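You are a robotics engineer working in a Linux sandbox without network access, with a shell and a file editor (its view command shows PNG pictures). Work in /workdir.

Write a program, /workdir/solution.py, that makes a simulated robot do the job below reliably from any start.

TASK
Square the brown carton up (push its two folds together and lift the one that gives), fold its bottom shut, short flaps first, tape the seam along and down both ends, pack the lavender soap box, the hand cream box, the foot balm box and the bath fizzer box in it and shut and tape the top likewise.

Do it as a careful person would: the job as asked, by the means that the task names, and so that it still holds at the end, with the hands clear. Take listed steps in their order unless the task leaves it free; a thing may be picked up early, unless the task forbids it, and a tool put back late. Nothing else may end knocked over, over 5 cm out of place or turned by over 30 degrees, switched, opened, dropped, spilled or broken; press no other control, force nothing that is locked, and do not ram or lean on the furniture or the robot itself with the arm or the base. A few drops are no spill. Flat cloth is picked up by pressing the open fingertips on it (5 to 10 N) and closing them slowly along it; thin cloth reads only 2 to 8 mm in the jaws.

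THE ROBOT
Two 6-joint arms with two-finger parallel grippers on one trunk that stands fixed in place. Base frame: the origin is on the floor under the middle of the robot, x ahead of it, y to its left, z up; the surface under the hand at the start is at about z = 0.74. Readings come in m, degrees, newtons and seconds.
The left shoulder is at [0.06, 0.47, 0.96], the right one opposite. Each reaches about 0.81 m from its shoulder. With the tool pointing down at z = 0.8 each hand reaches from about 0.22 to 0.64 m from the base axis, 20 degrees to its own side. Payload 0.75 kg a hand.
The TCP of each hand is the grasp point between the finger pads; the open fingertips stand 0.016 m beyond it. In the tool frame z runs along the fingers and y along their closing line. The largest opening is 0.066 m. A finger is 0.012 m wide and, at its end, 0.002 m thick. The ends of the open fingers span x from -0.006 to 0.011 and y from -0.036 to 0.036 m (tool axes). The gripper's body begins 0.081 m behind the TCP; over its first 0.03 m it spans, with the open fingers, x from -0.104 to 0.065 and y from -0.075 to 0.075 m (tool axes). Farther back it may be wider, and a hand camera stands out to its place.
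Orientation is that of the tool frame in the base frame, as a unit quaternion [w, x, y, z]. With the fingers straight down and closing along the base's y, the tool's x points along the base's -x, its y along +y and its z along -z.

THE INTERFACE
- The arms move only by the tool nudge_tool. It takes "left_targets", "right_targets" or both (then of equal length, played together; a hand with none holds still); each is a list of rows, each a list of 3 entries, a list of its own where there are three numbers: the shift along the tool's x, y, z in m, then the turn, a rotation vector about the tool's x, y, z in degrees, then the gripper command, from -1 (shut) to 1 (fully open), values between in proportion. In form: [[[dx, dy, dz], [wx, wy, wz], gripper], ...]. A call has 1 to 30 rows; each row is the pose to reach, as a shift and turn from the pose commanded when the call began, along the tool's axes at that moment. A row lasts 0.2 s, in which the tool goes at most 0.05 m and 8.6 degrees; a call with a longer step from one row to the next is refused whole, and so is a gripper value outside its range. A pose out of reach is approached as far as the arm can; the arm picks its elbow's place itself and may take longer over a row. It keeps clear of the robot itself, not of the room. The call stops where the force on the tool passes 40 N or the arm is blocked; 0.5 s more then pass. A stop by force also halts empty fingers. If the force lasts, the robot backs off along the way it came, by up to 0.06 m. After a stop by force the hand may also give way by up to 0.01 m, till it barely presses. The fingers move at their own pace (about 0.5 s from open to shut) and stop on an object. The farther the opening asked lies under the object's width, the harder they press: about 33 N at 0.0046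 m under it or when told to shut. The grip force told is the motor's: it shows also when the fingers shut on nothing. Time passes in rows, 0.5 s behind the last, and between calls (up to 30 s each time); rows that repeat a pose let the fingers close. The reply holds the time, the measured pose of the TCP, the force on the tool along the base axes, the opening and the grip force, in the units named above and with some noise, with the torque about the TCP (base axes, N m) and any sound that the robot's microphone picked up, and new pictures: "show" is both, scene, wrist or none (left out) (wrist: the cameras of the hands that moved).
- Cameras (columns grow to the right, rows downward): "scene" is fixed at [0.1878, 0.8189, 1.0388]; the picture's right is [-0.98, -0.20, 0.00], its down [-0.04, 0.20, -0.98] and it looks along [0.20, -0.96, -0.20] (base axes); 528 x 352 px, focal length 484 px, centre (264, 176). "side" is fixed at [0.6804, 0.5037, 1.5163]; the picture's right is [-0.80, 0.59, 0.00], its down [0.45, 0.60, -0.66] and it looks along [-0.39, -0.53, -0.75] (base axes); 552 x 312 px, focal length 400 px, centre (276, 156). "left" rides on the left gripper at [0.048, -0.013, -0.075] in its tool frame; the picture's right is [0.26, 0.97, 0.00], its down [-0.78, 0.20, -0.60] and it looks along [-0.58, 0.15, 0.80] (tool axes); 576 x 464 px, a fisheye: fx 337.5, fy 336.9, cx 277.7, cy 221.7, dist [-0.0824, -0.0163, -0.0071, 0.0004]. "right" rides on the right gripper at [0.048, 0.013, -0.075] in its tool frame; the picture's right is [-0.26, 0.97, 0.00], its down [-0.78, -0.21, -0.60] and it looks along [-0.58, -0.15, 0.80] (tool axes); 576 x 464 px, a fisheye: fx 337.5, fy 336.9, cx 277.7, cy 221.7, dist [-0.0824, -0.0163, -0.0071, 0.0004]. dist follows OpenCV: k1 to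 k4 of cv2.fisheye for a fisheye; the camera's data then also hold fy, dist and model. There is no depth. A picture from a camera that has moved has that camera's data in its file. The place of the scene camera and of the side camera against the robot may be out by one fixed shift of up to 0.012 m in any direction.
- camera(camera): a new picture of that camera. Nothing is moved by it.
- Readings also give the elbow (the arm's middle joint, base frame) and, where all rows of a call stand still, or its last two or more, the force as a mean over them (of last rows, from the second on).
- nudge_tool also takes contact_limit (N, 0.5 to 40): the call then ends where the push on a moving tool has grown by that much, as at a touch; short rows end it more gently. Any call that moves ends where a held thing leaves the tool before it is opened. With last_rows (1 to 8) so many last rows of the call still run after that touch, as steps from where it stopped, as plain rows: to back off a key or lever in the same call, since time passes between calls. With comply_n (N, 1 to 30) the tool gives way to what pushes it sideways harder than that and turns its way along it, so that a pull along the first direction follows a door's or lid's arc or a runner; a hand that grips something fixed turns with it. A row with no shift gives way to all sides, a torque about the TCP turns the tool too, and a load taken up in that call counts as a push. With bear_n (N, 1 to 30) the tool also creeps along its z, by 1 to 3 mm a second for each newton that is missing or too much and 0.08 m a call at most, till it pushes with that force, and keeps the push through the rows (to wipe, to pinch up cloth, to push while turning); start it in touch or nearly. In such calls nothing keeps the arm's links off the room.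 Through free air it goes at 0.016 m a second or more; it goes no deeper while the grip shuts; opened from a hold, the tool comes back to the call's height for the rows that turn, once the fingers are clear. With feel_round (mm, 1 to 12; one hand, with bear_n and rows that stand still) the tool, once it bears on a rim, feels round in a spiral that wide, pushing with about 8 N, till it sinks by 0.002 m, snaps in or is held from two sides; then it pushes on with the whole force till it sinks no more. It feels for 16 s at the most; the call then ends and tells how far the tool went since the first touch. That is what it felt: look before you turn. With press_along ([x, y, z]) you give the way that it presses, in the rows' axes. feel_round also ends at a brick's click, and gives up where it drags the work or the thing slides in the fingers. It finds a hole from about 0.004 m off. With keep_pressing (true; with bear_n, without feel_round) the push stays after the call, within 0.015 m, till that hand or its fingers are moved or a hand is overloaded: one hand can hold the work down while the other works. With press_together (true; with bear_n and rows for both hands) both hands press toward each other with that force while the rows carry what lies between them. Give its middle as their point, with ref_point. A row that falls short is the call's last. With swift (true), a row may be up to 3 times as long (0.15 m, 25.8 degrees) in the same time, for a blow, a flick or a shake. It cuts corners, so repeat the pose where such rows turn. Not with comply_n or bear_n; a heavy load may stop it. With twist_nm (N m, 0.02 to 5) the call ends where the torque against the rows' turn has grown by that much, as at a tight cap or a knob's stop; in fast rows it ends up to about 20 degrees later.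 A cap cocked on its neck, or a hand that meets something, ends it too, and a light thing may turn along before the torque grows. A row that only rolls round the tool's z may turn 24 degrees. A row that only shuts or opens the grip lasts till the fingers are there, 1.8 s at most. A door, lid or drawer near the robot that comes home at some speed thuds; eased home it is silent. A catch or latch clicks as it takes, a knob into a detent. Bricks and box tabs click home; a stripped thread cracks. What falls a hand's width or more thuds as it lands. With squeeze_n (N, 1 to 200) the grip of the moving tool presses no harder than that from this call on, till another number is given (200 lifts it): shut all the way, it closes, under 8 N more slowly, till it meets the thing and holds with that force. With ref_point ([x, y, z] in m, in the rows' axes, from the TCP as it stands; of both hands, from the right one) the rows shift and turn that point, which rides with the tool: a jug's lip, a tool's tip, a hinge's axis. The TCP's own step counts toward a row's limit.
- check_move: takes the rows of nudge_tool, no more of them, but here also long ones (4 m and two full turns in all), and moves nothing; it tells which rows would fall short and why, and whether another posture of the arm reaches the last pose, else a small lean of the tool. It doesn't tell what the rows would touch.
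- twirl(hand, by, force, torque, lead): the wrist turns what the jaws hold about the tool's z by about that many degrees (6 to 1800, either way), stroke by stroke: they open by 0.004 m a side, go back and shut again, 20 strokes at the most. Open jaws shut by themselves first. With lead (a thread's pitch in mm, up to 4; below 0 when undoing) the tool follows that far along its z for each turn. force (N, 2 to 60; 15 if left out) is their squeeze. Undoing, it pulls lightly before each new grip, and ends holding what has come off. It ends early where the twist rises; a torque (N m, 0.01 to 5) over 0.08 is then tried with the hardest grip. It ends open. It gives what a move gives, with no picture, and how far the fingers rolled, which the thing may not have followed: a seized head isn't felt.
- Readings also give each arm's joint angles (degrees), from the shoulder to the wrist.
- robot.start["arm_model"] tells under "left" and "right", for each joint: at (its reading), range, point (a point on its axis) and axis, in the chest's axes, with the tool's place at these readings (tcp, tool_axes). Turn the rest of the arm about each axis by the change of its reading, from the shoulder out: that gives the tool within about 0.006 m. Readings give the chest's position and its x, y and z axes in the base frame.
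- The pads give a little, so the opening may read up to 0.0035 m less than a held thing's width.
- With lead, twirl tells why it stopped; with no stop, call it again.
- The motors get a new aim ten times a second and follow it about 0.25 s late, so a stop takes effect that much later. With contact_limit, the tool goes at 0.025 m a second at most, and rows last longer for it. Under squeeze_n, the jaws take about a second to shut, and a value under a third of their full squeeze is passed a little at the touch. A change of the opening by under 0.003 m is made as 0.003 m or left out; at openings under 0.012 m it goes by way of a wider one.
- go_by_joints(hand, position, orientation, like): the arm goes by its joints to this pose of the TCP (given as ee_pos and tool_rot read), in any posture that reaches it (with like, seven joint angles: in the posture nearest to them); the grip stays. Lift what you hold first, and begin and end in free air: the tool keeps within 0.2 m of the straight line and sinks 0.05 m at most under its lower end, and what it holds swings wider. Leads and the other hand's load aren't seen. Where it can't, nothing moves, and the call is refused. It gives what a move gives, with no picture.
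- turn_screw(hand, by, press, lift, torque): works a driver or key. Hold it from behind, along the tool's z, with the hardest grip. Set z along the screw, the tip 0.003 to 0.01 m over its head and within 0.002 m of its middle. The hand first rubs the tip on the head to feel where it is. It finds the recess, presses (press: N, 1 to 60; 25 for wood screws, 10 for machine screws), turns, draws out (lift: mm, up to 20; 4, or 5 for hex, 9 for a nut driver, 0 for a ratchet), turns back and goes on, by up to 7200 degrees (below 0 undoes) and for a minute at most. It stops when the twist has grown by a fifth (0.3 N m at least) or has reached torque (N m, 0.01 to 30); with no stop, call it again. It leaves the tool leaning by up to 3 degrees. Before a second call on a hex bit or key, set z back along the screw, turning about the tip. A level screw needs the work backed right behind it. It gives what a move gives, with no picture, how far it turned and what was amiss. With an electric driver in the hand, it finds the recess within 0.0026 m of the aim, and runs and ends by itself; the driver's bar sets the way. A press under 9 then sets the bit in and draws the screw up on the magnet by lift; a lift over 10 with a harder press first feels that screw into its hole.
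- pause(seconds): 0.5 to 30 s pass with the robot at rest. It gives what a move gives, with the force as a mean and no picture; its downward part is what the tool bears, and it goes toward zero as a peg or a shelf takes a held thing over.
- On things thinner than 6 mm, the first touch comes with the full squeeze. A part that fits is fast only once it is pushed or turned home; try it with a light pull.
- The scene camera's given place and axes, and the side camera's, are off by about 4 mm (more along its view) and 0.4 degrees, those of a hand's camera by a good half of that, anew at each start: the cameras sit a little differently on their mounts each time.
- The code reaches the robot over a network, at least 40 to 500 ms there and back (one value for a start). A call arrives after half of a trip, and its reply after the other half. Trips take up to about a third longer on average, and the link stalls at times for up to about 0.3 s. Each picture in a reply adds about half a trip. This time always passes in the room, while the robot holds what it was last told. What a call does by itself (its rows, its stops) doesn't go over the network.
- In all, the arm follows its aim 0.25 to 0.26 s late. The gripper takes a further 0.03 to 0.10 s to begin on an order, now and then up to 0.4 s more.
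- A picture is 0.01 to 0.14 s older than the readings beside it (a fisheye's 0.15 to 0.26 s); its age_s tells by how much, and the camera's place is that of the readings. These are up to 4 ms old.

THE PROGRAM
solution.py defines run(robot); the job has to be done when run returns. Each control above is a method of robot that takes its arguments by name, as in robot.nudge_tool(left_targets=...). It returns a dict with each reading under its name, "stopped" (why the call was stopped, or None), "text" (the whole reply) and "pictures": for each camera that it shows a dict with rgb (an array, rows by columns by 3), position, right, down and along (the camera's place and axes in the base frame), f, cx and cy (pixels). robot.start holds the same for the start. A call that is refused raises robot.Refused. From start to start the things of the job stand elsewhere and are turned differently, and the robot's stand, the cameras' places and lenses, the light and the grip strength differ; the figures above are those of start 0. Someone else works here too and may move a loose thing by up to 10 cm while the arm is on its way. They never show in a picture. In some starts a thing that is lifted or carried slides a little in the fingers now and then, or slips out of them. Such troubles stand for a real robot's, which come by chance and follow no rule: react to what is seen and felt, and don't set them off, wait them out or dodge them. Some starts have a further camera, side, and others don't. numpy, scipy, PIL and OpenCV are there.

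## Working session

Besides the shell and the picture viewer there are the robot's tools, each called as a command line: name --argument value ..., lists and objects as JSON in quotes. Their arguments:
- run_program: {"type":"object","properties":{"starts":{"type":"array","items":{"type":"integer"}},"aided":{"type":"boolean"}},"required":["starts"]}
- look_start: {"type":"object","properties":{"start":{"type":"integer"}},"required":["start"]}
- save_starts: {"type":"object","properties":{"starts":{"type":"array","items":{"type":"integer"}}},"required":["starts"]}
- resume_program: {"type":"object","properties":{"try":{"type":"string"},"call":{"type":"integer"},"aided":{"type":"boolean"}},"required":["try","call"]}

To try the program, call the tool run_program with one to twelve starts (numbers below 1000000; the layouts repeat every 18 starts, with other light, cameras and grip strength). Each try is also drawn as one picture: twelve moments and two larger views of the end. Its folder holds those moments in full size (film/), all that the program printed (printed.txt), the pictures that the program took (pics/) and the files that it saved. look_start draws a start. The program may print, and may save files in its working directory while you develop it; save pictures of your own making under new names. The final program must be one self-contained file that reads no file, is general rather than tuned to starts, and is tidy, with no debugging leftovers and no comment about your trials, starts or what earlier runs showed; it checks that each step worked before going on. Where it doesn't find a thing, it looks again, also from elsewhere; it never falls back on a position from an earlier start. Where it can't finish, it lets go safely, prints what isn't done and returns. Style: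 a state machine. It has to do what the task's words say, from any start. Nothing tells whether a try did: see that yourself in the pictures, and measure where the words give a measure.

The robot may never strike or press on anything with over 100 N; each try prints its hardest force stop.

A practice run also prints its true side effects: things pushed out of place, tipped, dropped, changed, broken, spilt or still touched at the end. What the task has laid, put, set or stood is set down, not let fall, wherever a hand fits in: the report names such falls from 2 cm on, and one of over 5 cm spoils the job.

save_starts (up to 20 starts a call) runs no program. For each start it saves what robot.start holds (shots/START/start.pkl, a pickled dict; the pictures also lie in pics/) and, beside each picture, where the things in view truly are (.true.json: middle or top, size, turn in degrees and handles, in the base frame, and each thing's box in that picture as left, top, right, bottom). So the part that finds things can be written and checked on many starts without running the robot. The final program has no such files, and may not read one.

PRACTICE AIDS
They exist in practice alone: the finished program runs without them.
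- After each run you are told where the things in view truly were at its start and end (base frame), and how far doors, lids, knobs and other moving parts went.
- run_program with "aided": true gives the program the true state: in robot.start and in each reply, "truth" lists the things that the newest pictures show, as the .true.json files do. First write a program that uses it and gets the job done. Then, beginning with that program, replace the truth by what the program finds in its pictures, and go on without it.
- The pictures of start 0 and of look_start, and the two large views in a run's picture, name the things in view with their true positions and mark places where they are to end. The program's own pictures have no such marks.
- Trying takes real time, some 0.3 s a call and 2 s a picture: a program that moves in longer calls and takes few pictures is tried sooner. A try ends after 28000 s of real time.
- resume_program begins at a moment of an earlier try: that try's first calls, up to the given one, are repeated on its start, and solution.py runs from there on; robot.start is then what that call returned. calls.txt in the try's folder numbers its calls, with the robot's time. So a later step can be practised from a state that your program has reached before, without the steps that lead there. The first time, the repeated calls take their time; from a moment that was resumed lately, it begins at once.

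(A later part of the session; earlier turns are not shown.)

```bash
cd /workdir && cat src/25_space.py src/30_camera.py src/40_flat.py src/50_views.py src/80_job.py
```

```text
# --------------------------------------------------------------- free space

def block_points(low, high, spacing=0.025):
    """Points on the faces of a block."""
    axes = [np.linspace(a, b, 2 + int((b - a) / spacing)) for a, b in zip(low, high)]
    points = np.stack(np.meshgrid(*axes), -1).reshape(-1, 3)
    return points[np.any((points == low) | (points == high), axis=1)]


class Block:
    """An obstacle: a block between two corners in a frame."""

    def __init__(self, frame, low, high):
        self.to_local, self.low, self.high = frame.inv(), np.array(low, float), np.array(high, float)

    def distance(self, points):
        local = self.to_local @ points
        beyond = np.maximum(self.low - local, local - self.high)
        return (np.linalg.norm(np.maximum(beyond, 0), axis=-1) + np.minimum(beyond.max(-1), 0)).min()


TABLE_TOP = Block(Pose(), (-1, -2, 0), (2, 2, TABLE))
STAND = Block(Pose(), (-0.4, -0.62, 0), (0.165, 0.62, 0.83))
HAND_BODY = np.vstack([block_points(*corners) for corners in (
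    ((-0.017, -0.075, -0.1), (0.026, 0.075, -0.072)), ((0.03, -0.022, -0.085), (0.065, 0.022, -0.065)),
    ((-0.104, -0.03, -0.125), (-0.05, 0.03, -0.083)), ((-0.035, -0.035, -0.2), (0.035, 0.035, -0.1)))])


def hand_points(opening):
    """Points on a hand with its fingers this far apart, in the tool frame."""
    finger = [(x, side * (opening / 2 + y), z)
              for t in np.linspace(0, 1, 4) for x in (-0.002 - 0.023 * t, 0.010 + 0.022 * t)
              for y in (0, 0.002 + 0.022 * t) for z in [0.016 - 0.066 * t] for side in (-1, 1)]
    return np.vstack([finger, HAND_BODY])


def limb_points(arm, q):
    """Points on the middle line of the upper arm and the forearm."""
    elbow, wrist, _ = links(arm.hand, q)
    t = np.linspace(0, 1, 8)[:, None]
    return np.vstack([SHOULDER[arm.hand] + t[3:] * (elbow - SHOULDER[arm.hand]), elbow + t * (wrist - elbow)])


class Space:
    """What one arm, with what it carries, has to keep clear of."""

    def __init__(self, arm, blocks, other=None, load=None):
        self.arm, self.blocks = arm, blocks
        self.points = hand_points(arm.opening)
        if load is not None:
            self.points = np.vstack([self.points, load])
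        self.other = other and (cKDTree(other.target @ np.vstack([hand_points(other.opening), other.load])),
                                cKDTree(limb_points(other, other.q)))

    def room(self, q):
        """The least distance to anything at these joint angles."""
        if joint_margin(q) < 6:
            return -1.0
        hand, limbs = self.arm.place(q) @ self.points, limb_points(self.arm, q)
        gaps = [min(block.distance(hand), block.distance(limbs) - 0.035) for block in self.blocks]
        gaps.append(np.hypot(*(hand[hand[:, 2] < 1.05] - SHOULDER[self.arm.hand])[:, :2].T).min(initial=1) - 0.09)
        gaps.append(np.linalg.norm(hand[::4, None] - limbs[None, :4], axis=-1).min() - 0.05)
        if self.other:
            for tree, thick in zip(self.other, (0.015, 0.05)):
                gaps += [tree.query(hand)[0].min() - thick, tree.query(limbs)[0].min() - thick - 0.035]
        return min(gaps)

    def passable(self, a, b, margins):
        """Whether the way by the joints from a to b keeps margins that may be less near its two ends."""
        count = 2 + int(np.abs(b - a).max() / 3)
        for t in sorted(np.linspace(0, 1, count), key=lambda t: abs(t - 0.5)):
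            steps = np.array([t, 1 - t]) * (count - 1)
            if self.room(a + t * (b - a)) < min(0.025, *(np.array(margins) + 0.002 * steps)):
                return False
        return True

    def route(self, goal):
        """Postures that lead to the goal, or None."""
        arm, start = self.arm, self.arm.q
        first, last = self.room(start) - 0.003, self.room(goal) - 0.003

        def raised(q, height):
            return arm.solve(arm.place(q).shifted(0, 0, height), q)

        rng = np.random.default_rng(0)
        ways = [[]] + [[raised(start, a), raised(goal, b)] for a in (0, 0.05, 0.12, 0.2) for b in (0, 0.05, 0.12, 0.2)]
        ways += [[raised(start, rng.choice([0, 0.06])), (start + goal) / 2 + rng.normal(0, 22, 6) - (0, 20, 0, 0, 0, 0),
                  raised(goal, rng.choice([0, 0.06]))] for _ in range(150)]
        for way in ways:
            if any(q is None for q in way):
                continue
            stops = [start] + [q for q in way if min(np.abs(q - start).max(), np.abs(q - goal).max()) > 0.5] + [goal]
            margins = [first] + [0.025] * (len(stops) - 2) + [last]
            if all(self.room(q) > 0.025 for q in stops[1:-1]) and all(
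                    self.passable(*stops[i:i + 2], margins[i:i + 2]) for i in range(len(stops) - 1)):
                return stops[1:]
        return None


def postures_along(arm, poses, near):
    """The joint angles through a row of poses, or None where they leave the range or come near a straight wrist."""
    track = []
    for pose in poses:
        near = arm.solve(pose, near)
        if joint_margin(near) < 6 or abs(near[4]) < 12 or near[2] < 22 or (track and np.abs(near - track[-1]).max() > 60):
            return None
        track.append(near)
    return track


def best_posture(arm, poses):
    """The posture at the first of these poses from which all of them can be run through; None if there is none."""
    q = arm.solve(poses[0])
    if q is None:
        return None
    flipped = np.r_[q[:3], wrap(q[3] + 180), -q[4], wrap(q[5] + 180)]
    tracks = [track for track in (postures_along(arm, poses, near) for near in (q, flipped)) if track]
    return min(tracks, key=lambda track: np.abs(np.array(track)[:, 3]).max())[0] if tracks else None


# ----------------------------------------------------------------- cameras

def camera_pose(picture):
    axes = np.array([picture["right"], picture["down"], picture["along"]]).T
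    return Pose(picture["position"], Rotation.from_matrix(axes).as_matrix())


def true_camera(hand, joints, mount, errors):
    """A hand camera's place, from the joints as read and the arm's errors."""
    tool = forward(hand, joints + errors[:6]).shifted(errors[6:9])
    return tool @ Pose(mount.p + errors[9:12], from_rotvec(errors[12:15]) @ mount.R)


class View:
    """A picture from a hand's fisheye camera, with the place it was taken from."""

    def __init__(self, picture, hand, joints, mount, errors):
        self.rgb = np.asarray(picture["rgb"])
        self.focal = vec(picture["f"], picture["fy"])
        self.centre = vec(picture["cx"], picture["cy"])
        self.dist = np.array(picture["dist"], float)
        self.hand, self.joints, self.mount = hand, joints, mount
        self.pose = true_camera(hand, joints, mount, errors)
        self.clear = self.unobstructed()

    def bend(self, angle):
        t = np.minimum(angle, 1.25) ** 2
        k = self.dist
        return 1 + t * (k[0] + t * (k[1] + t * (k[2] + t * k[3])))

    def project(self, points, pose=None):
        q = (pose or self.pose).inv() @ points
        radius = np.hypot(q[..., 0], q[..., 1]) + 1e-12
        angle = np.arctan2(radius, q[..., 2])
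        return self.centre + self.focal * q[..., :2] * (angle * self.bend(angle) / radius)[..., None]

    def rays(self, pixels):
        q = (np.asarray(pixels, float) - self.centre) / self.focal
        radius = np.linalg.norm(q, axis=-1) + 1e-12
        angle = radius
        for _ in range(10):
            angle = radius / self.bend(angle)
        local = np.concatenate([q * (np.sin(angle) / radius)[..., None], np.cos(angle)[..., None]], -1)
        return local @ self.pose.R.T

    def unobstructed(self):
        """1 where the picture shows the room, 0 on the open fingers and outside the lens's circle."""
        mask = np.zeros(self.rgb.shape[:2], np.uint8)
        cv2.circle(mask, tuple(int(v) for v in self.centre), 305, 1, -1)
        for side in (-1, 1):
            outline = [(x, side * y, z) for x, y, z in FINGER_CORNERS]
            hull = cv2.convexHull(self.project(outline, self.mount).astype(np.int32))
            cv2.fillConvexPoly(mask, hull, 0)
            cv2.polylines(mask, [hull], True, 0, 26)
        mask[:2] = mask[-2:] = mask[:, :2] = mask[:, -2:] = 0
        return mask

    def sample(self, image, points, pose=None):
        """An image's values at a grid of points in the room."""
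        pixels = self.project(points, pose).astype(np.float32)
        return cv2.remap(image, pixels[..., 0], pixels[..., 1], cv2.INTER_LINEAR)


FINGER_CORNERS = [(-0.003, 0.033, 0.016), (0.009, 0.033, 0.016), (0.009, 0.036, 0.016), (-0.003, 0.036, 0.016),
                  (-0.024, 0.034, -0.05), (0.032, 0.036, -0.045), (0.032, 0.058, -0.045), (-0.024, 0.058, -0.05),
                  (0.02, 0.058, -0.07), (-0.017, 0.058, -0.075), (-0.017, 0.038, -0.075)]


def plan_grid(frame, xs, ys, height):
    """Points of a level grid in a frame; rows follow y, columns x."""
    x, y = np.meshgrid(xs, ys)
    return frame @ np.stack([x, y, np.full_like(x, height)], -1)


def find_edges(view, image, points, outward, span, pose=None):
    """For points on a model's edges, the strongest fall of the image across each edge, within span pixels."""
    along = np.cross(outward, vec(0, 0, 1))
    pixels = view.project(points, pose)
    tangent = unit(view.project(points + 0.001 * along, pose) - pixels)
    normal = np.stack([tangent[:, 1], -tangent[:, 0]], 1)
    normal *= np.sign(((view.project(points + 0.001 * outward, pose) - pixels) * normal).sum(1))[:, None]
    steps = np.arange(-span, span + 0.01, 0.5)
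    lines = pixels[:, None] + steps[None, :, None] * normal[:, None]
    values = map_coordinates(image, [lines[..., 1], lines[..., 0]], order=1)
    seen = map_coordinates(view.clear, [lines[..., 1], lines[..., 0]], order=0).min(1) > 0
    fall = values[:, :-4] - values[:, 4:]
    best = fall.argmax(1)
    inner, rows = np.clip(best, 1, fall.shape[1] - 2), np.arange(len(points))
    a, b, c = (fall[rows, inner + k] for k in (-1, 0, 1))
    offset = steps[inner + 2] + 0.5 * np.clip(0.5 * (a - c) / np.minimum(a - 2 * b + c, -1e-6), -1, 1)
    return pixels + offset[:, None] * normal, normal, seen & (best == inner) & (b > 12)


# --------------------------------------------------------- the flat carton
# Its frame lies on the table under the middle of the front wall, which faces down. x runs from the near fold
# (front wall to left wall) to the far fold (right wall to back wall); the bottom flaps lie toward -y.

LENGTH, WIDTH, HEIGHT, FLAP, BOARD = 0.2, 0.14, 0.101, 0.07, 0.0035
NEAR_FOLD, FAR_FOLD, FLAT_TOP = -0.1, 0.239, 0.0125
FLAT_MIDDLE = vec(0.0695, 0, FLAT_TOP)


def flat_edges():
    """Points on the upper layer's edges, their outward normals, and which of them lie on the slots."""
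    lines = [((-0.1, -0.042), (-0.1, 0.042), (-1, 0), False), ((0.239, -0.046), (0.239, 0.046), (1, 0), False)]
    for s in (1, -1):
        lines += [((-0.09, s * 0.1175), (0.03, s * 0.1175), (0, s), False),
                  ((0.048, s * 0.121), (0.23, s * 0.121), (0, s), False),
                  ((-0.097, s * 0.056), (-0.097, s * 0.112), (-1, 0), False),
                  ((0.236, s * 0.056), (0.236, s * 0.115), (1, 0), False),
                  ((0.0364, s * 0.056), (0.0364, s * 0.112), (1, 0), True),
                  ((0.0418, s * 0.056), (0.0418, s * 0.115), (-1, 0), True)]
    points, outward, slot = [], [], []
    for a, b, normal, is_slot in lines:
        for x, y in np.linspace(a, b, int(np.hypot(b[0] - a[0], b[1] - a[1]) / 0.006)):
            points.append((x, y, np.interp(x, (-0.1, 0.039), (0.0075, FLAT_TOP))))
            outward.append((*normal, 0))
            slot.append(is_slot)
    return np.array(points), np.array(outward, float), np.array(slot)


def card_mask(rgb):
    """1 on what has the colour of lit card."""
    r, g, b = cv2.GaussianBlur(rgb, (0, 0), 1.0).astype(np.float32).transpose(2, 0, 1)
    return ((r > 95) & (r > g - 6) & (r - b > 0.1 * r) & (g > 0.68 * r) & (b > 0.33 * r)).astype(np.float32)


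def flat_guesses(view, middle=None):
    """The best matches of the flat carton's outline on the table, in its two senses."""
    step, reach = 0.005, 0.42 if middle is None else 0.31
    centre = on_table(*((0.4, -0.2) if middle is None else middle[:2]), 0)
    axis = np.arange(-reach, reach, step)
    grid = plan_grid(centre, axis, axis, FLAT_TOP)
    evidence = view.sample((2 * card_mask(view.rgb) - 1) * view.clear, grid)
    x, y = np.meshgrid(*[np.arange(-46, 47) * step] * 2)
    best = (-np.inf, None)
    for yaw in range(-180, 0, 3):
        c, s = cos_sin(yaw)
        outside = np.maximum(np.abs(c * x + s * y) - 0.168, np.abs(c * y - s * x) - 0.12)
        kernel = (0.5 * (outside < 0) + 0.5 * (np.abs(outside + 0.0125) < 0.0125) - (np.abs(outside - 0.0125) < 0.0125))
        score = cv2.filter2D(evidence, -1, kernel.astype(np.float32), borderType=cv2.BORDER_CONSTANT)
        if score.max() > best[0]:
            best = (score.max(), grid[np.unravel_index(score.argmax(), score.shape)], yaw)
    return [on_table(*best[1][:2], best[2] + turn) @ Pose((-FLAT_MIDDLE[0], 0, 0)) for turn in (0, 180)]


def camera_over_flat(view, guess):
    """Fit the camera to the flat carton's edges. Returns its pose in the carton's frame and the edge points that fit."""
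    points, outward, slot = flat_edges()
    image = cv2.GaussianBlur(view.rgb[..., 0].astype(np.float32), (0, 0), 0.7)
    start, x = guess.inv() @ view.pose, np.zeros(6)

    def pose(x):
        return Pose(start.p + x[3:], from_rotvec(x[:3]) @ start.R)

    def misfit(x):
        across = ((view.project(points[used], pose(x)) - found[used]) * normal[used]).sum(1)
        return np.r_[across, x[:3] / 6, x[3:] / 0.03]

    for span in (20, 14, 8, 8, 4, 3, 3):
        found, normal, used = find_edges(view, image, points, outward, span, pose(x))
        used &= ~slot | (span < 6)
        x = least_squares(misfit, x, loss="soft_l1", f_scale=span / 8, max_nfev=12).x
    fits = np.zeros(len(points), bool)
    fits[used] = np.abs(misfit(x)[:-6]) < 1.2
    return pose(x), fits


def sight_flat(view, middle=None):
    """The camera's pose in the flat carton's frame, or None where the picture doesn't show enough of it."""
    _, outward, slot = flat_edges()
    seen = [camera_over_flat(view, guess) for guess in flat_guesses(view, middle)]
    pose, fits = max(seen, key=lambda s: s[1].sum() + 3 * s[1][slot].sum())
    sides = [(fits & ~slot & (outward @ n > 0.5)).sum() for n in ((1, 0, 0), (-1, 0, 0), (0, 1, 0), (0, -1, 0))]
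    return pose if fits.sum() > 85 and fits[slot].sum() > 8 and sorted(sides)[1] > 6 else None


# ------------------------------------------------------------- calibration

ERROR_SPREAD = vec(0.6, 0.6, 0.6, 4, 4, 4, 0.015, 0.015, 0.015, 0.003, 0.003, 0.003, 0.3, 0.3, 0.3)
USUAL_POSTURE = {"left": vec(-50, 25, 85, 0, 70, -50), "right": vec(35, 20, 95, 0, 65, 35)}


def fit_errors(sightings):
    """Both arms' errors from (view, camera in the carton's frame, number of the carton's place).

    Returns the errors by hand, the carton's places and each sighting's misfit."""
    numbers = sorted({n for _, _, n in sightings})

    def unpack(x):
        errors = {hand: x[15 * i:15 * i + 15] * ERROR_SPREAD for i, hand in enumerate(HANDS)}
        return errors, {n: on_table(*x[30 + 3 * i:33 + 3 * i] * (0.01, 0.01, 1)) for i, n in enumerate(numbers)}

    def misfit(x):
        errors, places = unpack(x)
        rows = []
        for view, camera, n in sightings:
            told = places[n].inv() @ true_camera(view.hand, view.joints, view.mount, errors[view.hand])
            off = told @ camera.inv()
            rows += [(off @ FLAT_MIDDLE - FLAT_MIDDLE) / 0.0008, to_rotvec(off.R) / 0.2]
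        for hand, q in USUAL_POSTURE.items():
            rows.append((forward(hand, q + errors[hand][:6]).p + errors[hand][6:9] - forward(hand, q).p) / 0.005)
        return np.concatenate(rows + [x[:30]])

    first = [next(view.pose @ camera.inv() for view, camera, k in sightings if k == n) for n in numbers]
    x = np.r_[np.zeros(30), np.ravel([(*100 * place.p[:2], place.yaw) for place in first])]
    for loss in ("linear", "soft_l1"):
        x = least_squares(misfit, x, loss=loss, f_scale=2.0, max_nfev=8).x
    return *unpack(x), np.linalg.norm(misfit(x)[:6 * len(sightings)].reshape(-1, 6), axis=1)


# Points that bound a hand, in its tool frame.
HAND_OUTLINE = np.array([(x, y, z) for x, ys, z in (
    (0.003, (-0.037, 0.037), 0.016), (-0.025, (-0.058, 0.058), -0.05), (0.032, (-0.058, 0.058), -0.05),
    (-0.017, (-0.075, 0.075), -0.08), (0.026, (-0.075, 0.075), -0.08), (0.065, (-0.03, 0.03), -0.065),
    (-0.104, (-0.035, 0.035), -0.083), (-0.104, (-0.035, 0.035), -0.125), (0.035, (-0.04, 0.04), -0.2),
    (-0.035, (-0.04, 0.04), -0.2)) for y in ys])


def in_free_air(arm, q, floor=TABLE + 0.09):
    """Whether the hand is well above the low things, in front of the leaflet and clear of the robot's stand."""
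    x, y, z = (arm.place(q) @ HAND_OUTLINE).T
    across = y if arm.hand == "right" else -y
    return (joint_margin(q) > 8 and z.min() > floor and (x - 0.5 * (z - 0.83)).max() < 0.56
            and not np.any((x < 0.21) & (z < 0.92)) and x.min() > 0.1 and across.max() < 0.22)


def free_between(arm, a, b):
    return all(in_free_air(arm, a + (b - a) * t) for t in np.linspace(0, 1, 12)[1:])


def viewing_postures(arm, view, flat, count, rng):
    """Postures, drawn at random, from which the hand's camera sees most of the flat carton."""
    edges, found = flat @ flat_edges()[0][::6], []
    for _ in range(60 * count):
        R = aim(rng.uniform(-180, 180), rng.uniform(0, 80), rng.uniform(-180, 180))
        sight = R @ view.mount.R[:, 2]
        if sight[2] > -0.6:
            continue
        pose = placed(view.mount.p, R, flat @ FLAT_MIDDLE - sight * rng.uniform(0.2, 0.34) + rng.uniform(-0.03, 0.03, 3))
        q = arm.solve(pose)
        if q is None or q[2] < 35 or not 20 < q[4] < 112 or abs(q[3]) > 85 or not in_free_air(arm, q):
            continue
        column, row = view.project(edges, pose @ view.mount).T
        if map_coordinates(view.clear, [row, column], order=0).mean() > 0.62:
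            found.append(q)
            if len(found) == count:
                break
    return found


def telling_tour(arm, view, postures, count):
    """Those of the postures that tell most about the arm's errors, in an order that can be travelled."""
    def slopes(q):
        exact = true_camera(arm.hand, q, view.mount, np.zeros(15))
        off = [true_camera(arm.hand, q, view.mount, e) @ exact.inv() for e in 0.01 * np.diag(ERROR_SPREAD)]
        middle = exact @ vec(0, 0, 0.27)
        return 100 * np.array([np.r_[(o @ middle - middle) / 0.0008, to_rotvec(o.R) / 0.2] for o in off])

    gains = [s @ s.T for s in map(slopes, postures)]
    known, last, tour = np.eye(15), arm.q, []
    for _ in range(count):
        worth = [np.linalg.slogdet(known + g)[1] - np.abs(q - last).max() / 300 for g, q in zip(gains, postures)]
        best = next((i for i in np.argsort(worth)[::-1] if free_between(arm, last, postures[i])), None)
        if best is None:
            break
        known, last = known + gains.pop(best), postures.pop(best)
        tour.append(last)
    return tour


def fit_with_shove(sightings):
    """Fit the errors; where they don't fit, allow for the carton having been moved once between two sightings."""
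    fit = fit_errors([(view, camera, 0) for view, camera in sightings])
    if np.sort(fit[2])[-2] > 8 or fit[2][-1] > 8:
        seen = [true_camera(v.hand, v.joints, v.mount, np.zeros(15)) @ camera.inv() for v, camera in sightings]
        jumps = [np.linalg.norm(a @ FLAT_MIDDLE - b @ FLAT_MIDDLE) + 0.1 * np.radians(abs(wrap(a.yaw - b.yaw)))
                 for a, b in zip(seen, seen[1:])]
        for cut in np.argsort(jumps)[::-1][:4]:
            other = fit_errors([(view, camera, int(i > cut)) for i, (view, camera) in enumerate(sightings)])
            if np.minimum(other[2], 20).sum() < 0.75 * np.minimum(fit[2], 20).sum():
                fit = other
    errors, places, misfit = fit
    return errors, places[max(places)], misfit


# ----------------------------------------------------------------- the job

OTHER = {"left": "right", "right": "left"}
PARKED = {"left": Pose((0.30, 0.42, 1.06), aim(0)), "right": Pose((0.30, -0.45, 1.06), aim(0))}


class Job(Rig):
    """The state machine. Each state is a method that returns the name of the next one."""

    def __init__(self, robot):
        super().__init__(robot)
        self.flat = None
        self.things = {}

    def step(self, state):
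        print(state.replace("_", " "))
        return getattr(self, state)()

    def blocks(self, *without):
        return [TABLE_TOP, STAND] + [block for name, blocks in self.things.items() if name not in without for block in blocks]

    def space(self, hand, *without):
        return Space(self.arms[hand], self.blocks(*without), self.arms[OTHER[hand]], self.arms[hand].load)

    def go(self, hand, poses, *without):
        """Bring a hand round all obstacles to the first of these poses, in a posture that reaches the others too."""
        poses = poses if isinstance(poses, list) else [poses]
        goal = best_posture(self.arms[hand], poses)
        route = goal is not None and self.space(hand, *without).route(goal)
        if not route:
            raise Trouble(f"the {hand} hand finds no way to {np.round(poses[0].p, 3)}")
        if self.swing(hand, route + [goal]):
            raise Trouble(f"the {hand} hand met something on its way")

    def calibrate(self):
        """Look at the flat carton from many postures to learn how far the motors' readings are out."""
        rng, sightings = np.random.default_rng(0), []
        self.move(left=PARKED["left"], right=Pose((0.27, -0.2, 1.07), aim(0, -15)), speed=0.2)
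        view = self.look("right")
        self.flat = flat_guesses(view)[0]
        for hand in ("right", "left"):
            arm = self.arms[hand]
            if hand == "left":
                view = self.look("left")
            for q in telling_tour(arm, view, viewing_postures(arm, view, self.flat, 70, rng), 9):
                self.swing(hand, [q, q, q])
                view = self.look(hand)
                camera = sight_flat(view, self.flat @ FLAT_MIDDLE)
                if camera is not None:
                    sightings.append((view, camera))
            self.swing(hand, [arm.solve(arm.target.shifted(0, 0, 0.0), arm.q), arm.solve(PARKED[hand])])
        errors, self.flat, misfit = fit_with_shove(sightings)
        print(len(sightings), np.round(misfit, 1))
        for hand, arm in self.arms.items():
            arm.q = arm.q + errors[hand][:6] - arm.errors[:6]
            arm.errors = errors[hand]
        return "square"
```

```bash
cd /workdir && cat dev/lab.py dev/fake.py tmp/out.sh tmp/use.sh tmp/crop.py tmp/mont.py
```

```text
"""dev harness: call counting, truth log, snapshots for resume_program"""
import pickle, builtins, os, time
import numpy as np
import sol
from sol import *
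from PIL import Image
np.set_printoptions(precision=3,suppress=True,linewidth=170)
def log(*a):
    with open('log.txt','a') as f: builtins.print(*a,file=f)
class Tap:
    def __init__(s,robot):
        s._r=robot; s.start=robot.start; s.Refused=robot.Refused; s.n=0; s.truth={}; s.fresh=set(); s.last=robot.start; s.verbose=True
        s.take(robot.start)
    def take(s,r):
        if r.get('pictures') and 'truth' in r:
            s.truth.update({t['name']:t for t in r['truth']}); s.fresh={t['name'] for t in r['truth']}
        if 'right_ee_pos' in r: s.last=r
    def __getattr__(s,name):
        f=getattr(s._r,name)
        def g(**kw):
            s.n+=1
            try: r=f(**kw)
            except s.Refused as e:
                log('   REFUSED',s.n,name,e); raise
            s.take(r)
            if name!='camera' and getattr(s,'job',None) and not r.get('stopped'):
                with open('rec.txt','a') as f_:
                    for h,a in s.job.arms.items():
                        old=a.reply; a.reply=r; qr=a.read_joints(); a.reply=old; qs=inverse(h,a.sent,qr)
                        if qs is not None: builtins.print(s.n,int(h=='right'),*np.round(np.r_[qs,qr,r[h+'_ft_force'],r[h+'_ft_torque']],3),file=f_)
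            if name!='camera':
                extra=[l for l in r['text'].split('\n') if l.strip() and not l.startswith(('time','left_','right_','chest','left joints allow','right joints allow','stops so far'))]
                if extra and s.verbose: log('   !',s.n,' | '.join(extra)[:330])
            return r
        return g
def key(r): return '/workdir/snaps/%.1f_%s.pkl'%(r['time'],'_'.join('%.3f'%x for x in list(r['right_ee_pos'])+list(r['left_ee_pos'])))
def nearest(r):
    import glob
    me=np.r_[r['time']*.002,r['right_ee_pos'],r['left_ee_pos']]
    def d(f):
        v=np.array([float(x) for x in os.path.basename(f)[:-4].split('_')]); v[0]*=.002
        return round(np.abs(v-me).max()/.0015),-os.path.getmtime(f)
    f=min(glob.glob('/workdir/snaps/*.pkl'),key=d); assert d(f)[0]<3,(f,d(f)); return f
def snap(job,label):
    tap=job.robot; job.wait(0.5); job.robot=None
    for a in job.arms.values(): a.reply={k:v for k,v in a.reply.items() if k not in('pictures','truth')}
    pickle.dump((job,label,tap.n,tap.truth),open(key(tap.last),'wb')); job.robot=tap
    log('SNAP',label,'call',tap.n,'t',tap.last['time'])
def begin(robot):
    tap=Tap(robot); sol.print=lambda *a:log('>>',*a)
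    if robot.start.get('time',0)>0:
        job,label,tap.n,tr=pickle.load(open(nearest(robot.start),'rb')); tap.truth={**tr,**tap.truth}; job.robot=tap
        for a in job.arms.values(): a.reply=robot.start
        log('resumed',label,tap.n); tap.job=job; return job,label
    tap.job=Job(tap); return tap.job,None
def st(job,tag=''):
    log('#%d t=%.1f %s'%(job.robot.n,job.robot.last['time'],tag),*['%s e%s %.1f° F%s w%.1f'%(h[0],np.round((a.pose.p-a.target.p)*1e3,1),a.pose.gap(a.target)[1],np.round(a.force,1),a.width*1e3) for h,a in job.arms.items()])
def pic(job,cam,name=None):
    p=job.robot.camera(camera=cam)['pictures'][cam]
    Image.fromarray(p['rgb']).save('v_%03d_%s.png'%(job.robot.n,name or cam)); return p
def carton(job,cams=('side',),tag=''):
    fr=set(); tap=job.robot
    for c in cams: pic(job,c,c+('_'+tag if tag else '')); fr|=tap.fresh
    t=tap.truth; c=t.get('brown carton',{})
    log('   carton#%d'%tap.n,tag,'' if 'brown carton' in fr else 'STALE',c.get('centre'),c.get('yaw'),c.get('tilt'),' '.join('%s=%d'%(''.join(w[0] for w in n.split()[2:]),t[n]['now']) for n in sorted(fr) if 'now' in t[n]))
def keep(view,name):
    Image.fromarray(view.rgb).save('v_%s.png'%name); pickle.dump(view,open('v_%s.pkl'%name,'wb'))
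def true_flat(job):
    i=job.robot.truth['brown carton inside']
    return on_table(*i['top'][:2],i['yaw'])@Pose((0,.045,0))
def steps(job,state,until=None):
    """run the state machine with a snapshot before each state"""
    first=True
    while state is not None and state!=until:
        if not first: snap(job,state)
        first=False; t0=time.process_time()
        state=job.step(state); log('   cpu %.1f'%(time.process_time()-t0))
    if state is not None: snap(job,state)
    return state
def truth_things(job,off=(-.003,-.008,0)):
    t=job.robot.truth; job.things={}
    for a in job.arms.values():
        if not hasattr(a,'load'): a.load=np.zeros((0,3))
    for n,x in t.items():
        if 'size' in x and 'centre' in x and 'brown' not in n:
            fr=Pose(np.array(x['centre'])+off,rot_z(x['yaw'])); h=np.array(x['size'])/2
            if 'leaflet' in n:
                job.things[n]=[Block(fr@Pose((0,-h[1],-h[2]),rot_x(-32)),(-h[0],0,0),(h[0],.2,.32))]
            else: job.things[n]=[Block(fr,-h,h)]
def truth_box(job,off=(-.003,-.008,0),cams=('scene','side'),expect=None):
    """pose of the squared carton from the truth"""
    if expect is not None and type(job.robot._r).__name__=='Fake': return expect
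    seen={}
    for c in cams:
        pic(job,c); seen.update({n:job.robot.truth[n] for n in job.robot.fresh})
    P={n[13:] or 'front wall':np.array(x['centre'])+off for n,x in seen.items() if n.startswith('brown') and 'centre' in x}
    M={'front wall':(0,.0717,0),'back wall':(0,-.0717,0),'left wall':(-.1017,0,0),'right wall':(.1017,0,0)}
    A=[M[n] for n in M if n in P]; B=[P[n] for n in M if n in P]
    for w in ('front','back','left','right'):
        for e,sg in (('top',1),('bottom',-1)):
            n='brown carton %s %s flap'%(w,e)
            if n in seen and 'pivot' in seen[n]:
                m=np.array(M[w+' wall']); A.append(m*(.07/.0717 if w in('front','back') else .1/.1017)+(0,0,sg*(.0505 if w in('front','back') else .047))); B.append(np.array(seen[n]['pivot'])+off)
    A,B=np.array(A),np.array(B); R=Rotation.align_vectors(B-B.mean(0),A-A.mean(0))[0].as_matrix(); box=Pose(B.mean(0)-R@A.mean(0),R)
    log('   box#%d'%job.robot.n,box.p,'yaw %.1f'%box.yaw,'up',box.R[2],'rms %.1f'%(1e3*np.std(box@A-B)),' '.join('%s=%d'%(''.join(w[0] for w in n.split()[2:]),x['now']) for n,x in sorted(seen.items()) if 'now' in x))
    return box
"""kinematic dry run: python3 dev/fake.py <module> <snap time prefix | startN>"""
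import sys,glob,pickle,os,importlib
sys.dont_write_bytecode=True
sys.path.insert(0,'/workdir/dev')
from sol import *
import lab
class Fake:
    class Refused(Exception): pass
    def __init__(s,which):
        base=pickle.load(open('/workdir/shots/%s/start.pkl'%(which[5:] if which.startswith('start') else 1),'rb')); s.pics=base['pictures']; s.truth=[]
        if which.startswith('start'):
            s.r=dict(base); j=Rig.__new__(Rig); j.arms={h:Arm(h,base) for h in HANDS}
        else:
            f=max(glob.glob('/workdir/snaps/%s_*'%which),key=os.path.getmtime); j,_,_,tr=pickle.load(open(f,'rb')); s.r=dict(j.arms['left'].reply); s.truth=list(tr.values())
        s.cmd={h:a.sent for h,a in j.arms.items()}; s.q={h:a.read_joints() for h,a in j.arms.items()}
        s.mount={h:Arm(h,base).read_pose().inv()@camera_pose(base['pictures'][h]) for h in HANDS}
        s.start=dict(s.r,truth=s.truth)
    def reply(s):
        for h in HANDS:
            x,y,z,w=Rotation.from_matrix(s.cmd[h].R).as_quat(); s.r[h+'_ee_pos']=s.cmd[h].p.tolist(); s.r[h+'_tool_rot']=[w,x,y,z]
            s.r[h+'_joint angles']=np.insert(s.q[h]*JOINT_SIGN[h],2,0).tolist()
        return dict(s.r,stopped=None,text='',pictures={})
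    def nudge_tool(s,**kw):
        for h in HANDS:
            rows=kw.get(h+'_targets')
            if not rows: continue
            assert len(rows)<=30
            p0=last=s.cmd[h]
            for sh,rv,g in rows:
                p=p0@Pose(sh,from_rotvec(rv)); d,a=last.gap(p)
                if d>.05 or a>8.6: raise s.Refused('step %.3f %.1f'%(d,a))
                q=inverse(h,p,s.q[h])
                if q is not None:
                    if np.abs(q-s.q[h]).max()>25: print('JOINT JUMP',h,np.round(s.q[h]),np.round(q))
                    s.q[h]=q
                last=p
            s.cmd[h]=last; s.r[h+'_width']=max((g+1)*.033,0); n=len(rows)
        s.r['time']+=.2*n+.7; return s.reply()
    def pause(s,seconds): s.r['time']+=seconds; return s.reply()
    def go_by_joints(s,hand,position,orientation,like=None):
        w,x,y,z=orientation; s.cmd[hand]=Pose(position,Rotation.from_quat([x,y,z,w]).as_matrix())
        s.q[hand]=inverse(hand,s.cmd[hand],np.delete(like,2)*JOINT_SIGN[hand]); return s.reply()
    def camera(s,camera):
        p=dict(s.pics.get(camera,s.pics['scene']))
        if camera in HANDS:
            c=s.cmd[camera]@s.mount[camera]; p.update(position=c.p,right=c.R[:,0],down=c.R[:,1],along=c.R[:,2])
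        return dict(pictures={camera:p},text='',stopped=None,truth=s.truth)
if __name__=='__main__':
    os.makedirs('/tmp/fake',exist_ok=True); os.chdir('/tmp/fake'); open('log.txt','w').close()
    lab.snap=lambda *a:None
    m=importlib.import_module(sys.argv[1]); m.snap=lab.snap
    f=Fake(sys.argv[2]); t0=f.r['time']; m.run(f); print('dry run ok, %.0f s'%(f.r['time']-t0))
#!/bin/bash
# out.sh cols scale [glob]: newest run's log and montage
d=$(ls -d /workdir/runs/* | sort | tail -1); cut -c1-${W:-190} $d/log.txt; python3 /workdir/tmp/mont.py /workdir/tmp/a.png $1 $2 $d/${3:-v_*.png}
#!/bin/bash
printf "import sys\nsys.dont_write_bytecode=True\nsys.path.insert(0,'/workdir/dev')\nfrom $1 import run\n" > /workdir/solution.py
import sys,glob
from PIL import Image, ImageDraw
# crop.py cols scale l t r b glob
c=int(sys.argv[1]); k=float(sys.argv[2]); box=tuple(map(int,sys.argv[3:7])); d=sorted(glob.glob('/workdir/runs/*'))[-1]
fs=sorted(f for g in sys.argv[7:] for f in glob.glob(d+'/'+g)); w,h=int((box[2]-box[0])*k),int((box[3]-box[1])*k)
o=Image.new('RGB',(w*min(c,len(fs)),h*((len(fs)+c-1)//c)))
for i,f in enumerate(fs):
    im=Image.open(f).crop(box).resize((w,h),Image.LANCZOS); D=ImageDraw.Draw(im); D.rectangle((0,0,110,11),fill=0); D.text((1,0),f.split('/')[-1][2:-4],fill=(255,255,0)); o.paste(im,(i%c*w,i//c*h))
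o.save('/workdir/tmp/a.png')
import sys
from PIL import Image, ImageDraw
# usage: mont.py out cols scale files...
out,cols,sc=sys.argv[1],int(sys.argv[2]),float(sys.argv[3]); fs=sys.argv[4:]
ims=[Image.open(f).convert('RGB') for f in fs]
w=int(max(i.width for i in ims)*sc);h=int(max(i.height for i in ims)*sc)
m=Image.new('RGB',(w*cols,h*((len(ims)+cols-1)//cols)))
for k,(i,f) in enumerate(zip(ims,fs)):
    i=i.resize((int(i.width*sc),int(i.height*sc)),Image.LANCZOS)
    d=ImageDraw.Draw(i); d.rectangle([0,0,110,12],fill='black'); d.text((2,0),f.split('/')[-1][:-4],fill='yellow')
    m.paste(i,(w*(k%cols),h*(k//cols)))
m.save(out)
```

```bash
cd /workdir/dev && for f in e11 e12 e14 e15 e17 e26 e18 e19; do echo "#### $f"; cat $f.py; done
```

```text
#### e11
from lab import *
END=vec(.004,0,.016)
def run(robot):
    s,label=begin(robot); truth_things(s)
    F=s.flat; y=F.yaw; s.things['carton']=[Block(F,(-.1,-.121,0),(.24,.121,.013))]
    RL=aim(y,41,-90); RR=aim(y+180,36,0); PL=vec(.004,np.sign(RL[2,1])*.002,.016); PR=vec(-.002,0,.016)
    L=lambda x,z,f=(0,0,0):s.left.pushing(placed(PL,RL,F@vec(x,0,z)),F.R@vec(*f))
    Rr=lambda x,z,f=(0,0,0):s.right.pushing(placed(PR,RR,F@vec(x,0,z)),F.R@vec(*f))
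    tipR=lambda:F.inv()@(s.right.pose@PR); tipL=lambda:F.inv()@(s.left.pose@PL)
    def S(tag,look=True):
        st(s,tag); log('    tips',tipL()*1e3,tipR()*1e3,'span %.1f'%(1e3*np.linalg.norm(tipR()-tipL())))
        if look: carton(s,('scene',),tag)
    s.grip('left',SHUT,1)
    s.go('left',L(-.107,.03)); s.go('right',Rr(.246,.03)); s.settle('left','right')
    s.move(left=L(-.107,.0025,(0,0,-4)),right=Rr(.246,.007,(0,0,-7)),speed=.025); S('down',False)
    s.move(left=L(-.090,.0025,(10,0,-4)),right=Rr(.246,.007,(-3,0,-7)),speed=.02); S('touch'); pic(s,'right')
    a=tipL()[0]; b=tipR()[0]
    for f,z in ((9,.025),(13,.03),(17,.03),(21,.03),(25,.03)):
        s.move(left=L(a,.0025,(max(f*.7,10),0,-5)),right=Rr(b-.001,z,(-f,0,-.08*f)),speed=.03,hold=1); S('f%d'%f)
        if s.robot.truth['brown carton left wall']['now']>6: break
        if tipR()[0]-tipL()[0]<.325: return
    else: return
    def arc(th,f):
        c,sn=cos_sin(th); B=vec(.2+.14*c,0,.14*sn); u=unit(B)
        return Rr(a+.2+.14*c,.0035+.14*sn,-f*u)
    for th in (25,45,65,90):
        s.move(left=L(a,.0025,(f*.5,0,-4)),right=arc(th,f),speed=.04); S('th%d'%th)
    pic(s,'right')
    snap(s,'popped')
#### e12
from lab import *
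END=vec(.004,0,.016)
def grasp_pose(box,side,roll,raise_,offset,gap):
    """hand at the end wall; side -1 = left wall. roll about box x (0: bracket toward box -y)"""
    R0=np.array([[0,1,0],[0,0,-side],[-side,0,0]],float).T   # tool x, y, z in box frame
    R=rot_x(roll)@R0@rot_y(raise_)
    return box@placed(END,R,vec(side*(.1035+.006*abs(cos_sin(raise_)[1])+gap),*offset))
def run(robot):
    s,label=begin(robot); truth_things(s)
    F=s.flat; y=F.yaw
    RL=aim(y,41,-90); RR=aim(y+180,36,0); PL=vec(.004,np.sign(RL[2,1])*.002,.016); PR=vec(-.002,0,.016)
    tipR=lambda:F.inv()@(s.right.pose@PR); tipL=lambda:F.inv()@(s.left.pose@PL)
    Rr=lambda x,z,f=(0,0,0):s.right.pushing(placed(PR,RR,F@vec(x,0,z)),F.R@vec(*f))
    def S(tag,look=True):
        st(s,tag); log('    tips',tipL()*1e3,tipR()*1e3)
        if look: carton(s,('scene',),tag)
    a=tipL()[0]
    def arc(th,fx,fz):
        c,sn=cos_sin(th); return Rr(a+.2+.14*c,.0045+.14*sn,(-fx,0,-fz))
    s.move(right=[arc(t,2,1) for t in (75,60,45,33)]+[arc(33,0,0).shifted(F.R@vec(.03,0,.05))],left=placed(PL,RL,F@vec(a,0,-.003)),speed=.06); S('sprung')
    RV=aim(y+180,22,90); PV=vec(.004,np.sign(RV[2,1])*.034,.016); PR=PV; RR=RV
    def cage(th,fx,fz,back=0,up=0):
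        c,sn=cos_sin(th); ahead=np.interp(th,(68,90,135),(.071,.058,.034))
        return s.right.pushing(placed(PV,RV,F@vec(a+.2+.14*c-ahead+back,0,.007+.14*sn+up)),F.R@vec(-fx,0,-fz))
    s.move(right=cage(40,0,0,.025,.05)); s.move(right=cage(40,0,0,.02,.005),speed=.06); S('caged')
    s.move(left=s.left.pushing(placed(PL,RL,F@vec(a,0,.0025)),F.R@vec(5,0,-4)),right=[cage(t,7,3) for t in (45,58,70,82)]+[cage(94,8,5),cage(94,7,18)],speed=.06); S('94')
    s.move(left=[placed(PL,RL,F@vec(a-d,0,z)) for d,z in ((.02,.015),(.06,.09),(.17,.25))],speed=.15); S('alone')
    mid=tipR()[0]; side=tipR()[1]
    def round_(th,fx,fz):
        c,sn=cos_sin(th); return s.right.pushing(placed(PV,RV,F@vec(mid+.14*c,side,.007+.14*sn)),F.R@vec(-fx,0,-fz))
    s.move(right=[round_(100,5,18),round_(112,3,16)],speed=.05); S('112')
    for k in range(3):
        th=180-np.degrees(np.arcsin(min(1,(tipR()[2]-.007)/.14))); log('felt',th)
        if th>132: break
        if th>104: mid=tipR()[0]-.14*cos_sin(th)[0]
        s.move(right=[round_(t,1,12) for t in np.linspace(max(th,112),136,4)[1:]],speed=.05); S('135')
    s.wait(4); mid=tipR()[0]-.14*cos_sin(th)[0]
    s.move(right=[round_(t,0,2) for t in (125,112,100,88)]+[round_(86,0,0).shifted(0,0,.06)],speed=.05)
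    s.box=truth_box(s); snap(s,'turn')
    if abs(s.robot.truth['brown carton left wall']['now']-90)>12: return
    box=s.box; s.things['carton']=[Block(box,(-.104,-.074,-.121),(.104,.074,.121))]
    off=(-.012,0)
    def hands(b,gap,f=0): return [s.arms[h].pushing(grasp_pose(b,sd,40,35,off,gap),-sd*f*b.R[:,0]) for h,sd in zip(HANDS,(-1,1))]
    def turned(a,lift):
        R=rot_z(wrap(-88-box.yaw)*a/90)@box.R@rot_x(-a); c=np.array([(0,y,z) for y in (-.0735,.0735) for z in (-.121,.121)])@R.T
        return Pose((*(box.p[:2]+(vec(.39,-.08)-box.p[:2])*a/90),TABLE-c[:,2].min()+lift),R)
    log('ends up',(box.R@rot_x(-90))[2])
    way=[turned(a,.025) for a in range(0,91,10)]+[turned(90,-.002)]
    for i,h in enumerate(HANDS): s.go(h,[hands(box,.03)[i]]+[hands(b,0)[i] for b in way])
    s.settle('left','right'); s.move(*hands(box,0,6),speed=.03,hold=1); st(s,'squeezed'); pic(s,'scene')
    s.move(*[[hands(b,0,6)[i] for b in way[:6]] for i in (0,1)],speed=.06,turn=20); st(s,'half'); truth_box(s,cams=('scene',))
    s.move(*[[hands(b,0,6)[i] for b in way[6:]] for i in (0,1)],speed=.06,turn=20); st(s,'down'); truth_box(s,cams=('scene',))
    s.move(*hands(way[-1],.04),speed=.04); s.box=truth_box(s); snap(s,'flaps')
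#### e14
from lab import *
def pinch_pose(box,a,depth=0.0,x=0.):
    c,sn=cos_sin(a); z=vec(-sn,0,c); xx=vec(c,0,sn)
    return box@Pose((x,-.0717,-.111+depth),np.array([xx,np.cross(z,xx),z]).T)
def run(robot):
    s,label=begin(robot); truth_things(s)
    box=s.box; s.things['carton']=[Block(box,(-.104,-.074,-.121),(.104,.074,.121))]
    s.grip('left',OPEN,1)
    T=lambda d,z,f=0:s.right.pushing(placed(FINGERTIP,aim(box.yaw+180,20,90),box@vec(0.03,-.0735-z,d)),vec(0,0,-f))
    s.go('right',T(0,.03)); s.settle('right'); s.move(right=T(0,0,7),speed=.03); st(s,'on top')
    s.move(right=T(-.03,0,7),speed=.03); st(s,'dragged'); s.move(right=T(-.03,.05)); box=truth_box(s)
    s.things['carton']=[Block(box,(-.104,-.074,-.121),(.104,.074,.121))]
    hold=box.inv()@pinch_pose(box,32)
    def turned(a,lift):
        R=rot_z(wrap(-90-box.yaw)*a/90)@box.R@rot_x(-a); c=np.array([(0,y,z) for y in (-.0735,.0735) for z in (-.121,.121)])@R.T
        return Pose((*(box.p[:2]+(vec(.38,-.10)-box.p[:2])*a/90),TABLE-c[:,2].min()+lift),R)
    way=[turned(a,.015) for a in range(10,91,10)]+[turned(90,-.002)]
    s.grip('right',.04,1)
    s.go('right',[box@hold@Pose((0,0,-.05)),box@hold]+[b@hold for b in way]); s.settle('right'); log(s.right.q)
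    s.move(right=box@hold,speed=.05); s.settle('right'); pic(s,'right'); s.grip('right',SHUT,4); st(s,'pinched')
    for part in (way[:3],way[3:6],way[6:9],way[9:]):
        s.move(right=[b@hold for b in part],speed=.08,turn=25); st(s); t=truth_box(s,cams=('scene',)); b=part[-1]
        log('    off',(b.inv()@t).p*1e3,to_rotvec((b.inv()@t).R),s.right.q)
    s.grip('right',.04,3); s.move(right=s.right.target@Pose((0,0,-.06)),speed=.06); s.box=truth_box(s); snap(s,'flaps')
#### e15
from lab import *
def upframe(box):
    return Pose((*box.p[:2],box.p[2]+.0505),rot_z(box.yaw))
def run(robot):
    s,label=begin(robot); truth_things(s)
    box=s.box; s.things['carton']=[Block(box,(-.104,-.074,-.121),(.104,.074,.121))]
    U=upframe(box); y=U.yaw
    s.move(right=s.right.target.shifted(0,0,.03),opening=SHUT); s.grip('left',SHUT,1)
    def short(h,th,r,out=0.):
        sd=-1 if h=='left' else 1; c,sn=cos_sin(th)
        return placed(FINGERTIP,aim(y+(180 if sd>0 else 0),20,90*sd),U@vec(sd*(.1-r*sn+(.004+out)*c),0,-.0035+r*c+(.003+out)*sn))
    def both(way,**k): s.move(*[[short(h,*w) for w in way] for h in HANDS],**k)
    for h in HANDS: s.go(h,[short(h,0,.05,.03),short(h,90,.04),short(h,135,.03)]); log(h,s.arms[h].q)
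    s.settle(*HANDS)
    def T(tag): st(s,tag); truth_box(s,cams=('scene','side'))
    both([(0,.05),(15,.05),(30,.05)],speed=.04); T('30')
    both([(50,.05),(70,.045),(90,.04)],speed=.05); T('90')
    both([(60,.045),(30,.05),(10,.05,.01)],speed=.06); T('back')
    both([(30,.05),(60,.045),(90,.04)],speed=.06); s.wait(30); T('90 held')
    both([(60,.045),(30,.05),(10,.05,.01)],speed=.06); T('back')
    both([(30,.05),(60,.045),(90,.035),(115,.03),(140,.03)],speed=.05); T('140')
    both([(115,.03),(90,.035),(60,.05),(30,.08)],speed=.06); T('back'); s.wait(10); T('later')
    s.box=truth_box(s); snap(s,'long')
#### e17
from lab import *
from e15 import upframe
def run(robot):
    s,label=begin(robot); truth_things(s)
    box=s.box; s.things['carton']=[Block(box,(-.104,-.074,-.121),(.104,.074,.121))]
    U=upframe(box); y=U.yaw
    def at(h,w,z,f=0):
        sd=-1 if h=='left' else 1
        return s.arms[h].pushing(placed(FINGERTIP,aim(y+(180 if sd>0 else 0),6,90*sd),U@vec(sd*(.107-w/2+max(0,w-.054)),0,z)),vec(0,0,-f))
    def both(*a,**k): s.move(*[at(h,*a) for h in HANDS],**k)
    def T(tag): st(s,tag); truth_box(s,cams=('scene','side'))
    both(.066,.05,opening=OPEN,hold=3); s.settle(*HANDS)
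    both(.066,0,4,speed=.05); both(.06,-.026,5,speed=.04,opening=.06); T('down')
    for w in (.045,.032,.022,.014,.008):
        both(w,-.026,5,opening=w,hold=3,speed=.04,squeeze_n=25); T('w%g'%w)
        if s.left.width>w+.006 and s.right.width>w+.006: break
    both(.066,-.02,opening=OPEN,hold=2); both(.066,.045,speed=.06); T('back')
    s.box=truth_box(s); snap(s,'long')
#### e26
from lab import *
from e15 import upframe
def run(robot):
    s,label=begin(robot); truth_things(s); s.robot.verbose=False
    box=s.box; s.things['carton']=[Block(box,(-.104,-.074,-.121),(.104,.074,.121))]
    U=upframe(box); y=U.yaw
    def at(h,w,z,f=0):
        sd=-1 if h=='left' else 1
        return s.arms[h].pushing(placed(FINGERTIP,aim(y+(180 if sd>0 else 0),6,90*sd),U@vec(sd*(.107-w/2+max(0,w-.054)),0,z)),vec(0,0,-f))
    def both(*a,**k): s.move(*[at(h,*a) for h in HANDS],**k)
    def T(tag):
        s.robot.camera(camera='side'); t=s.robot.truth; log(tag,'t=%.0f'%s.robot.last['time'],[t[n]['now'] if n in s.robot.fresh else None for n in ('brown carton left bottom flap','brown carton right bottom flap')],'w %.0f %.0f'%(s.left.width*1e3,s.right.width*1e3))
    both(.066,.05,opening=OPEN,hold=3); s.settle(*HANDS)
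    for w,hold in ((.03,2),(.03,60),(.023,2),(.023,60)):
        both(.066,0,4,speed=.05); both(.06,-.026,5,speed=.04,opening=.06)
        both(w,-.026,5,opening=w,hold=3,speed=.04,squeeze_n=25); both(w,-.026,5,opening=w,hold=2)
        for k in range(max(1,hold//30)): s.wait(min(hold,30))
        T('held %d'%hold)
        both(.066,-.02,opening=OPEN,hold=2); both(.066,.045,speed=.08); T(' back')
        for d in (5,10,30): s.wait(d); T('   later')
    s.box=truth_box(s); snap(s,'long')
#### e18
from lab import *
from e15 import upframe
from e14 import pinch_pose
def gun_hold():
    grasp=placed(vec(0.003,0,-.009),aim(0,0),vec(-.058,-.018,.029))
    pivot=Pose((-.057,-.018,.012))
    return grasp, pivot@Pose(R=rot_y(-28))@pivot.inv()@grasp
def run(robot):
    s,label=begin(robot); truth_things(s)
    box=s.box; s.things['carton']=[Block(box,(-.104,-.074,-.121),(.104,.074,.121))]
    s.move(left=s.left.target.shifted(-.02,.15,.05),right=s.right.target.shifted(0,0,.05),opening=.04)
    hold=box.inv()@pinch_pose(box,15)
    way=[Pose(box.p+(vec(.37,-.05,box.p[2])-box.p)*t+(0,0,.008*(0<t<1)),rot_z(wrap(-180-box.yaw)*t)@box.R) for t in np.linspace(0,1,7)]
    s.go('right',[box@hold@Pose((0,0,-.04)),box@hold]+[b@hold for b in way]); s.settle('right')
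    s.move(right=box@hold,speed=.05); s.grip('right',SHUT,4); s.move(right=[b@hold for b in way],speed=.08,turn=25,hold=1)
    s.grip('right',.04,3); s.move(right=s.right.target@Pose((0,0,-.06)),speed=.06); box=truth_box(s,expect=way[-1])
    s.things['carton']=[Block(box,(-.104,-.074,-.121),(.104,.074,.121))]
    U=upframe(box); y=U.yaw
    def long_(h,th,r,out=0.,f=0):
        sd=-1 if h=='left' else 1; c,sn=cos_sin(th)
        return s.arms[h].pushing(placed(FINGERTIP,aim(y-sd*90,42,0),U@vec(0,sd*(.07-r*sn+(.008+out)*c),r*c+(.0075+out)*sn)),-f*U.R@vec(0,sd*c,sn))
    def both(way,**k): s.move(*[[long_(h,*w) for w in way] for h in HANDS],**k)
    for h in HANDS: s.grip(h,SHUT,1); s.go(h,[long_(h,0,.055,.03),long_(h,90,.045)]); log(h,s.arms[h].q)
    s.settle(*HANDS)
    def T(tag): st(s,tag); truth_box(s,cams=('scene','side'))
    both([(0,.055),(15,.055,0,2),(35,.055,0,3)],speed=.04); T('35')
    both([(60,.05,0,5),(90,.045,0,8)],speed=.05); T('90')
    both([(90,.045,0,16)],speed=.05); s.wait(10); T('hard')
    both([(60,.05),(30,.055),(10,.06,.02)],speed=.06); s.move(*[s.arms[h].target.shifted(0,.05*sd,.06) for h,sd in zip(HANDS,(1,-1))]); T('back')
    s.box=truth_box(s); snap(s,'tape')
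#### e19
from lab import *
from e15 import upframe
from e18 import gun_hold
from e7 import gun_at, ROLLER
GUN_POINTS=np.vstack([block_points(*c,.03) for c in (((-.154,-.03,.01),(-.03,-.007,.048)),((-.02,-.047,0),(.09,.063,.058)),((.09,-.063,0),(.154,-.025,.058)))])
def run(robot):
    s,label=begin(robot); truth_things(s)
    box=s.box; U=upframe(box); s.things['carton']=[Block(box,(-.104,-.074,-.1),(.104,.074,.121))]
    G=on_table(.47-.003,-.43-.008,0); grasp,hold=gun_hold(); T=G@grasp
    s.grip('right',OPEN,1); s.go('right',[T@Pose((0,0,-.08)),T]); s.settle('right')
    s.move(right=T,speed=.05); s.settle('right'); s.grip('right',SHUT,6); st(s,'gripped')
    s.move(right=T.shifted(0,0,.12),speed=.05,hold=2); st(s,'lifted'); s.wait(1); st(s)
    del s.things['tape gun']; s.right.load=hold.inv()@GUN_POINTS
    P=lambda x,z,psi:gun_at(U@vec(x,0,z),U.yaw,psi)@hold
    s.go('right',[P(-.15,-.03,-4),P(-.116,-.04,0),P(-.1,.016,-20)]); s.wait(); st(s,'ready'); log(s.right.q)
    s.settle('right'); st(s,'settled'); log(s.right.trim)
    RL=aim(-50,38,0)
    L=lambda x,z,f=0:s.left.pushing(placed(FINGERTIP,RL,U@vec(x,0,.007+z)),vec(0,0,-f))
    s.grip('left',OPEN,1); s.go('left',[L(.06,.07),L(.06,0)]); s.settle('left')
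    s.move(left=[L(.06,.03,3),L(.06,0,14)],speed=.04,hold=1); st(s,'held'); truth_box(s)
    pic(s,'left'); pic(s,'right'); log(s.robot.truth['tape gun']); g=s.right.pose@hold.inv(); log(g@vec(0,0,.029)+(.003,.008,0),g@vec(-.094,-.018,.029)+(.003,.008,0))
    s.hold=hold; snap(s,'stroke')
```

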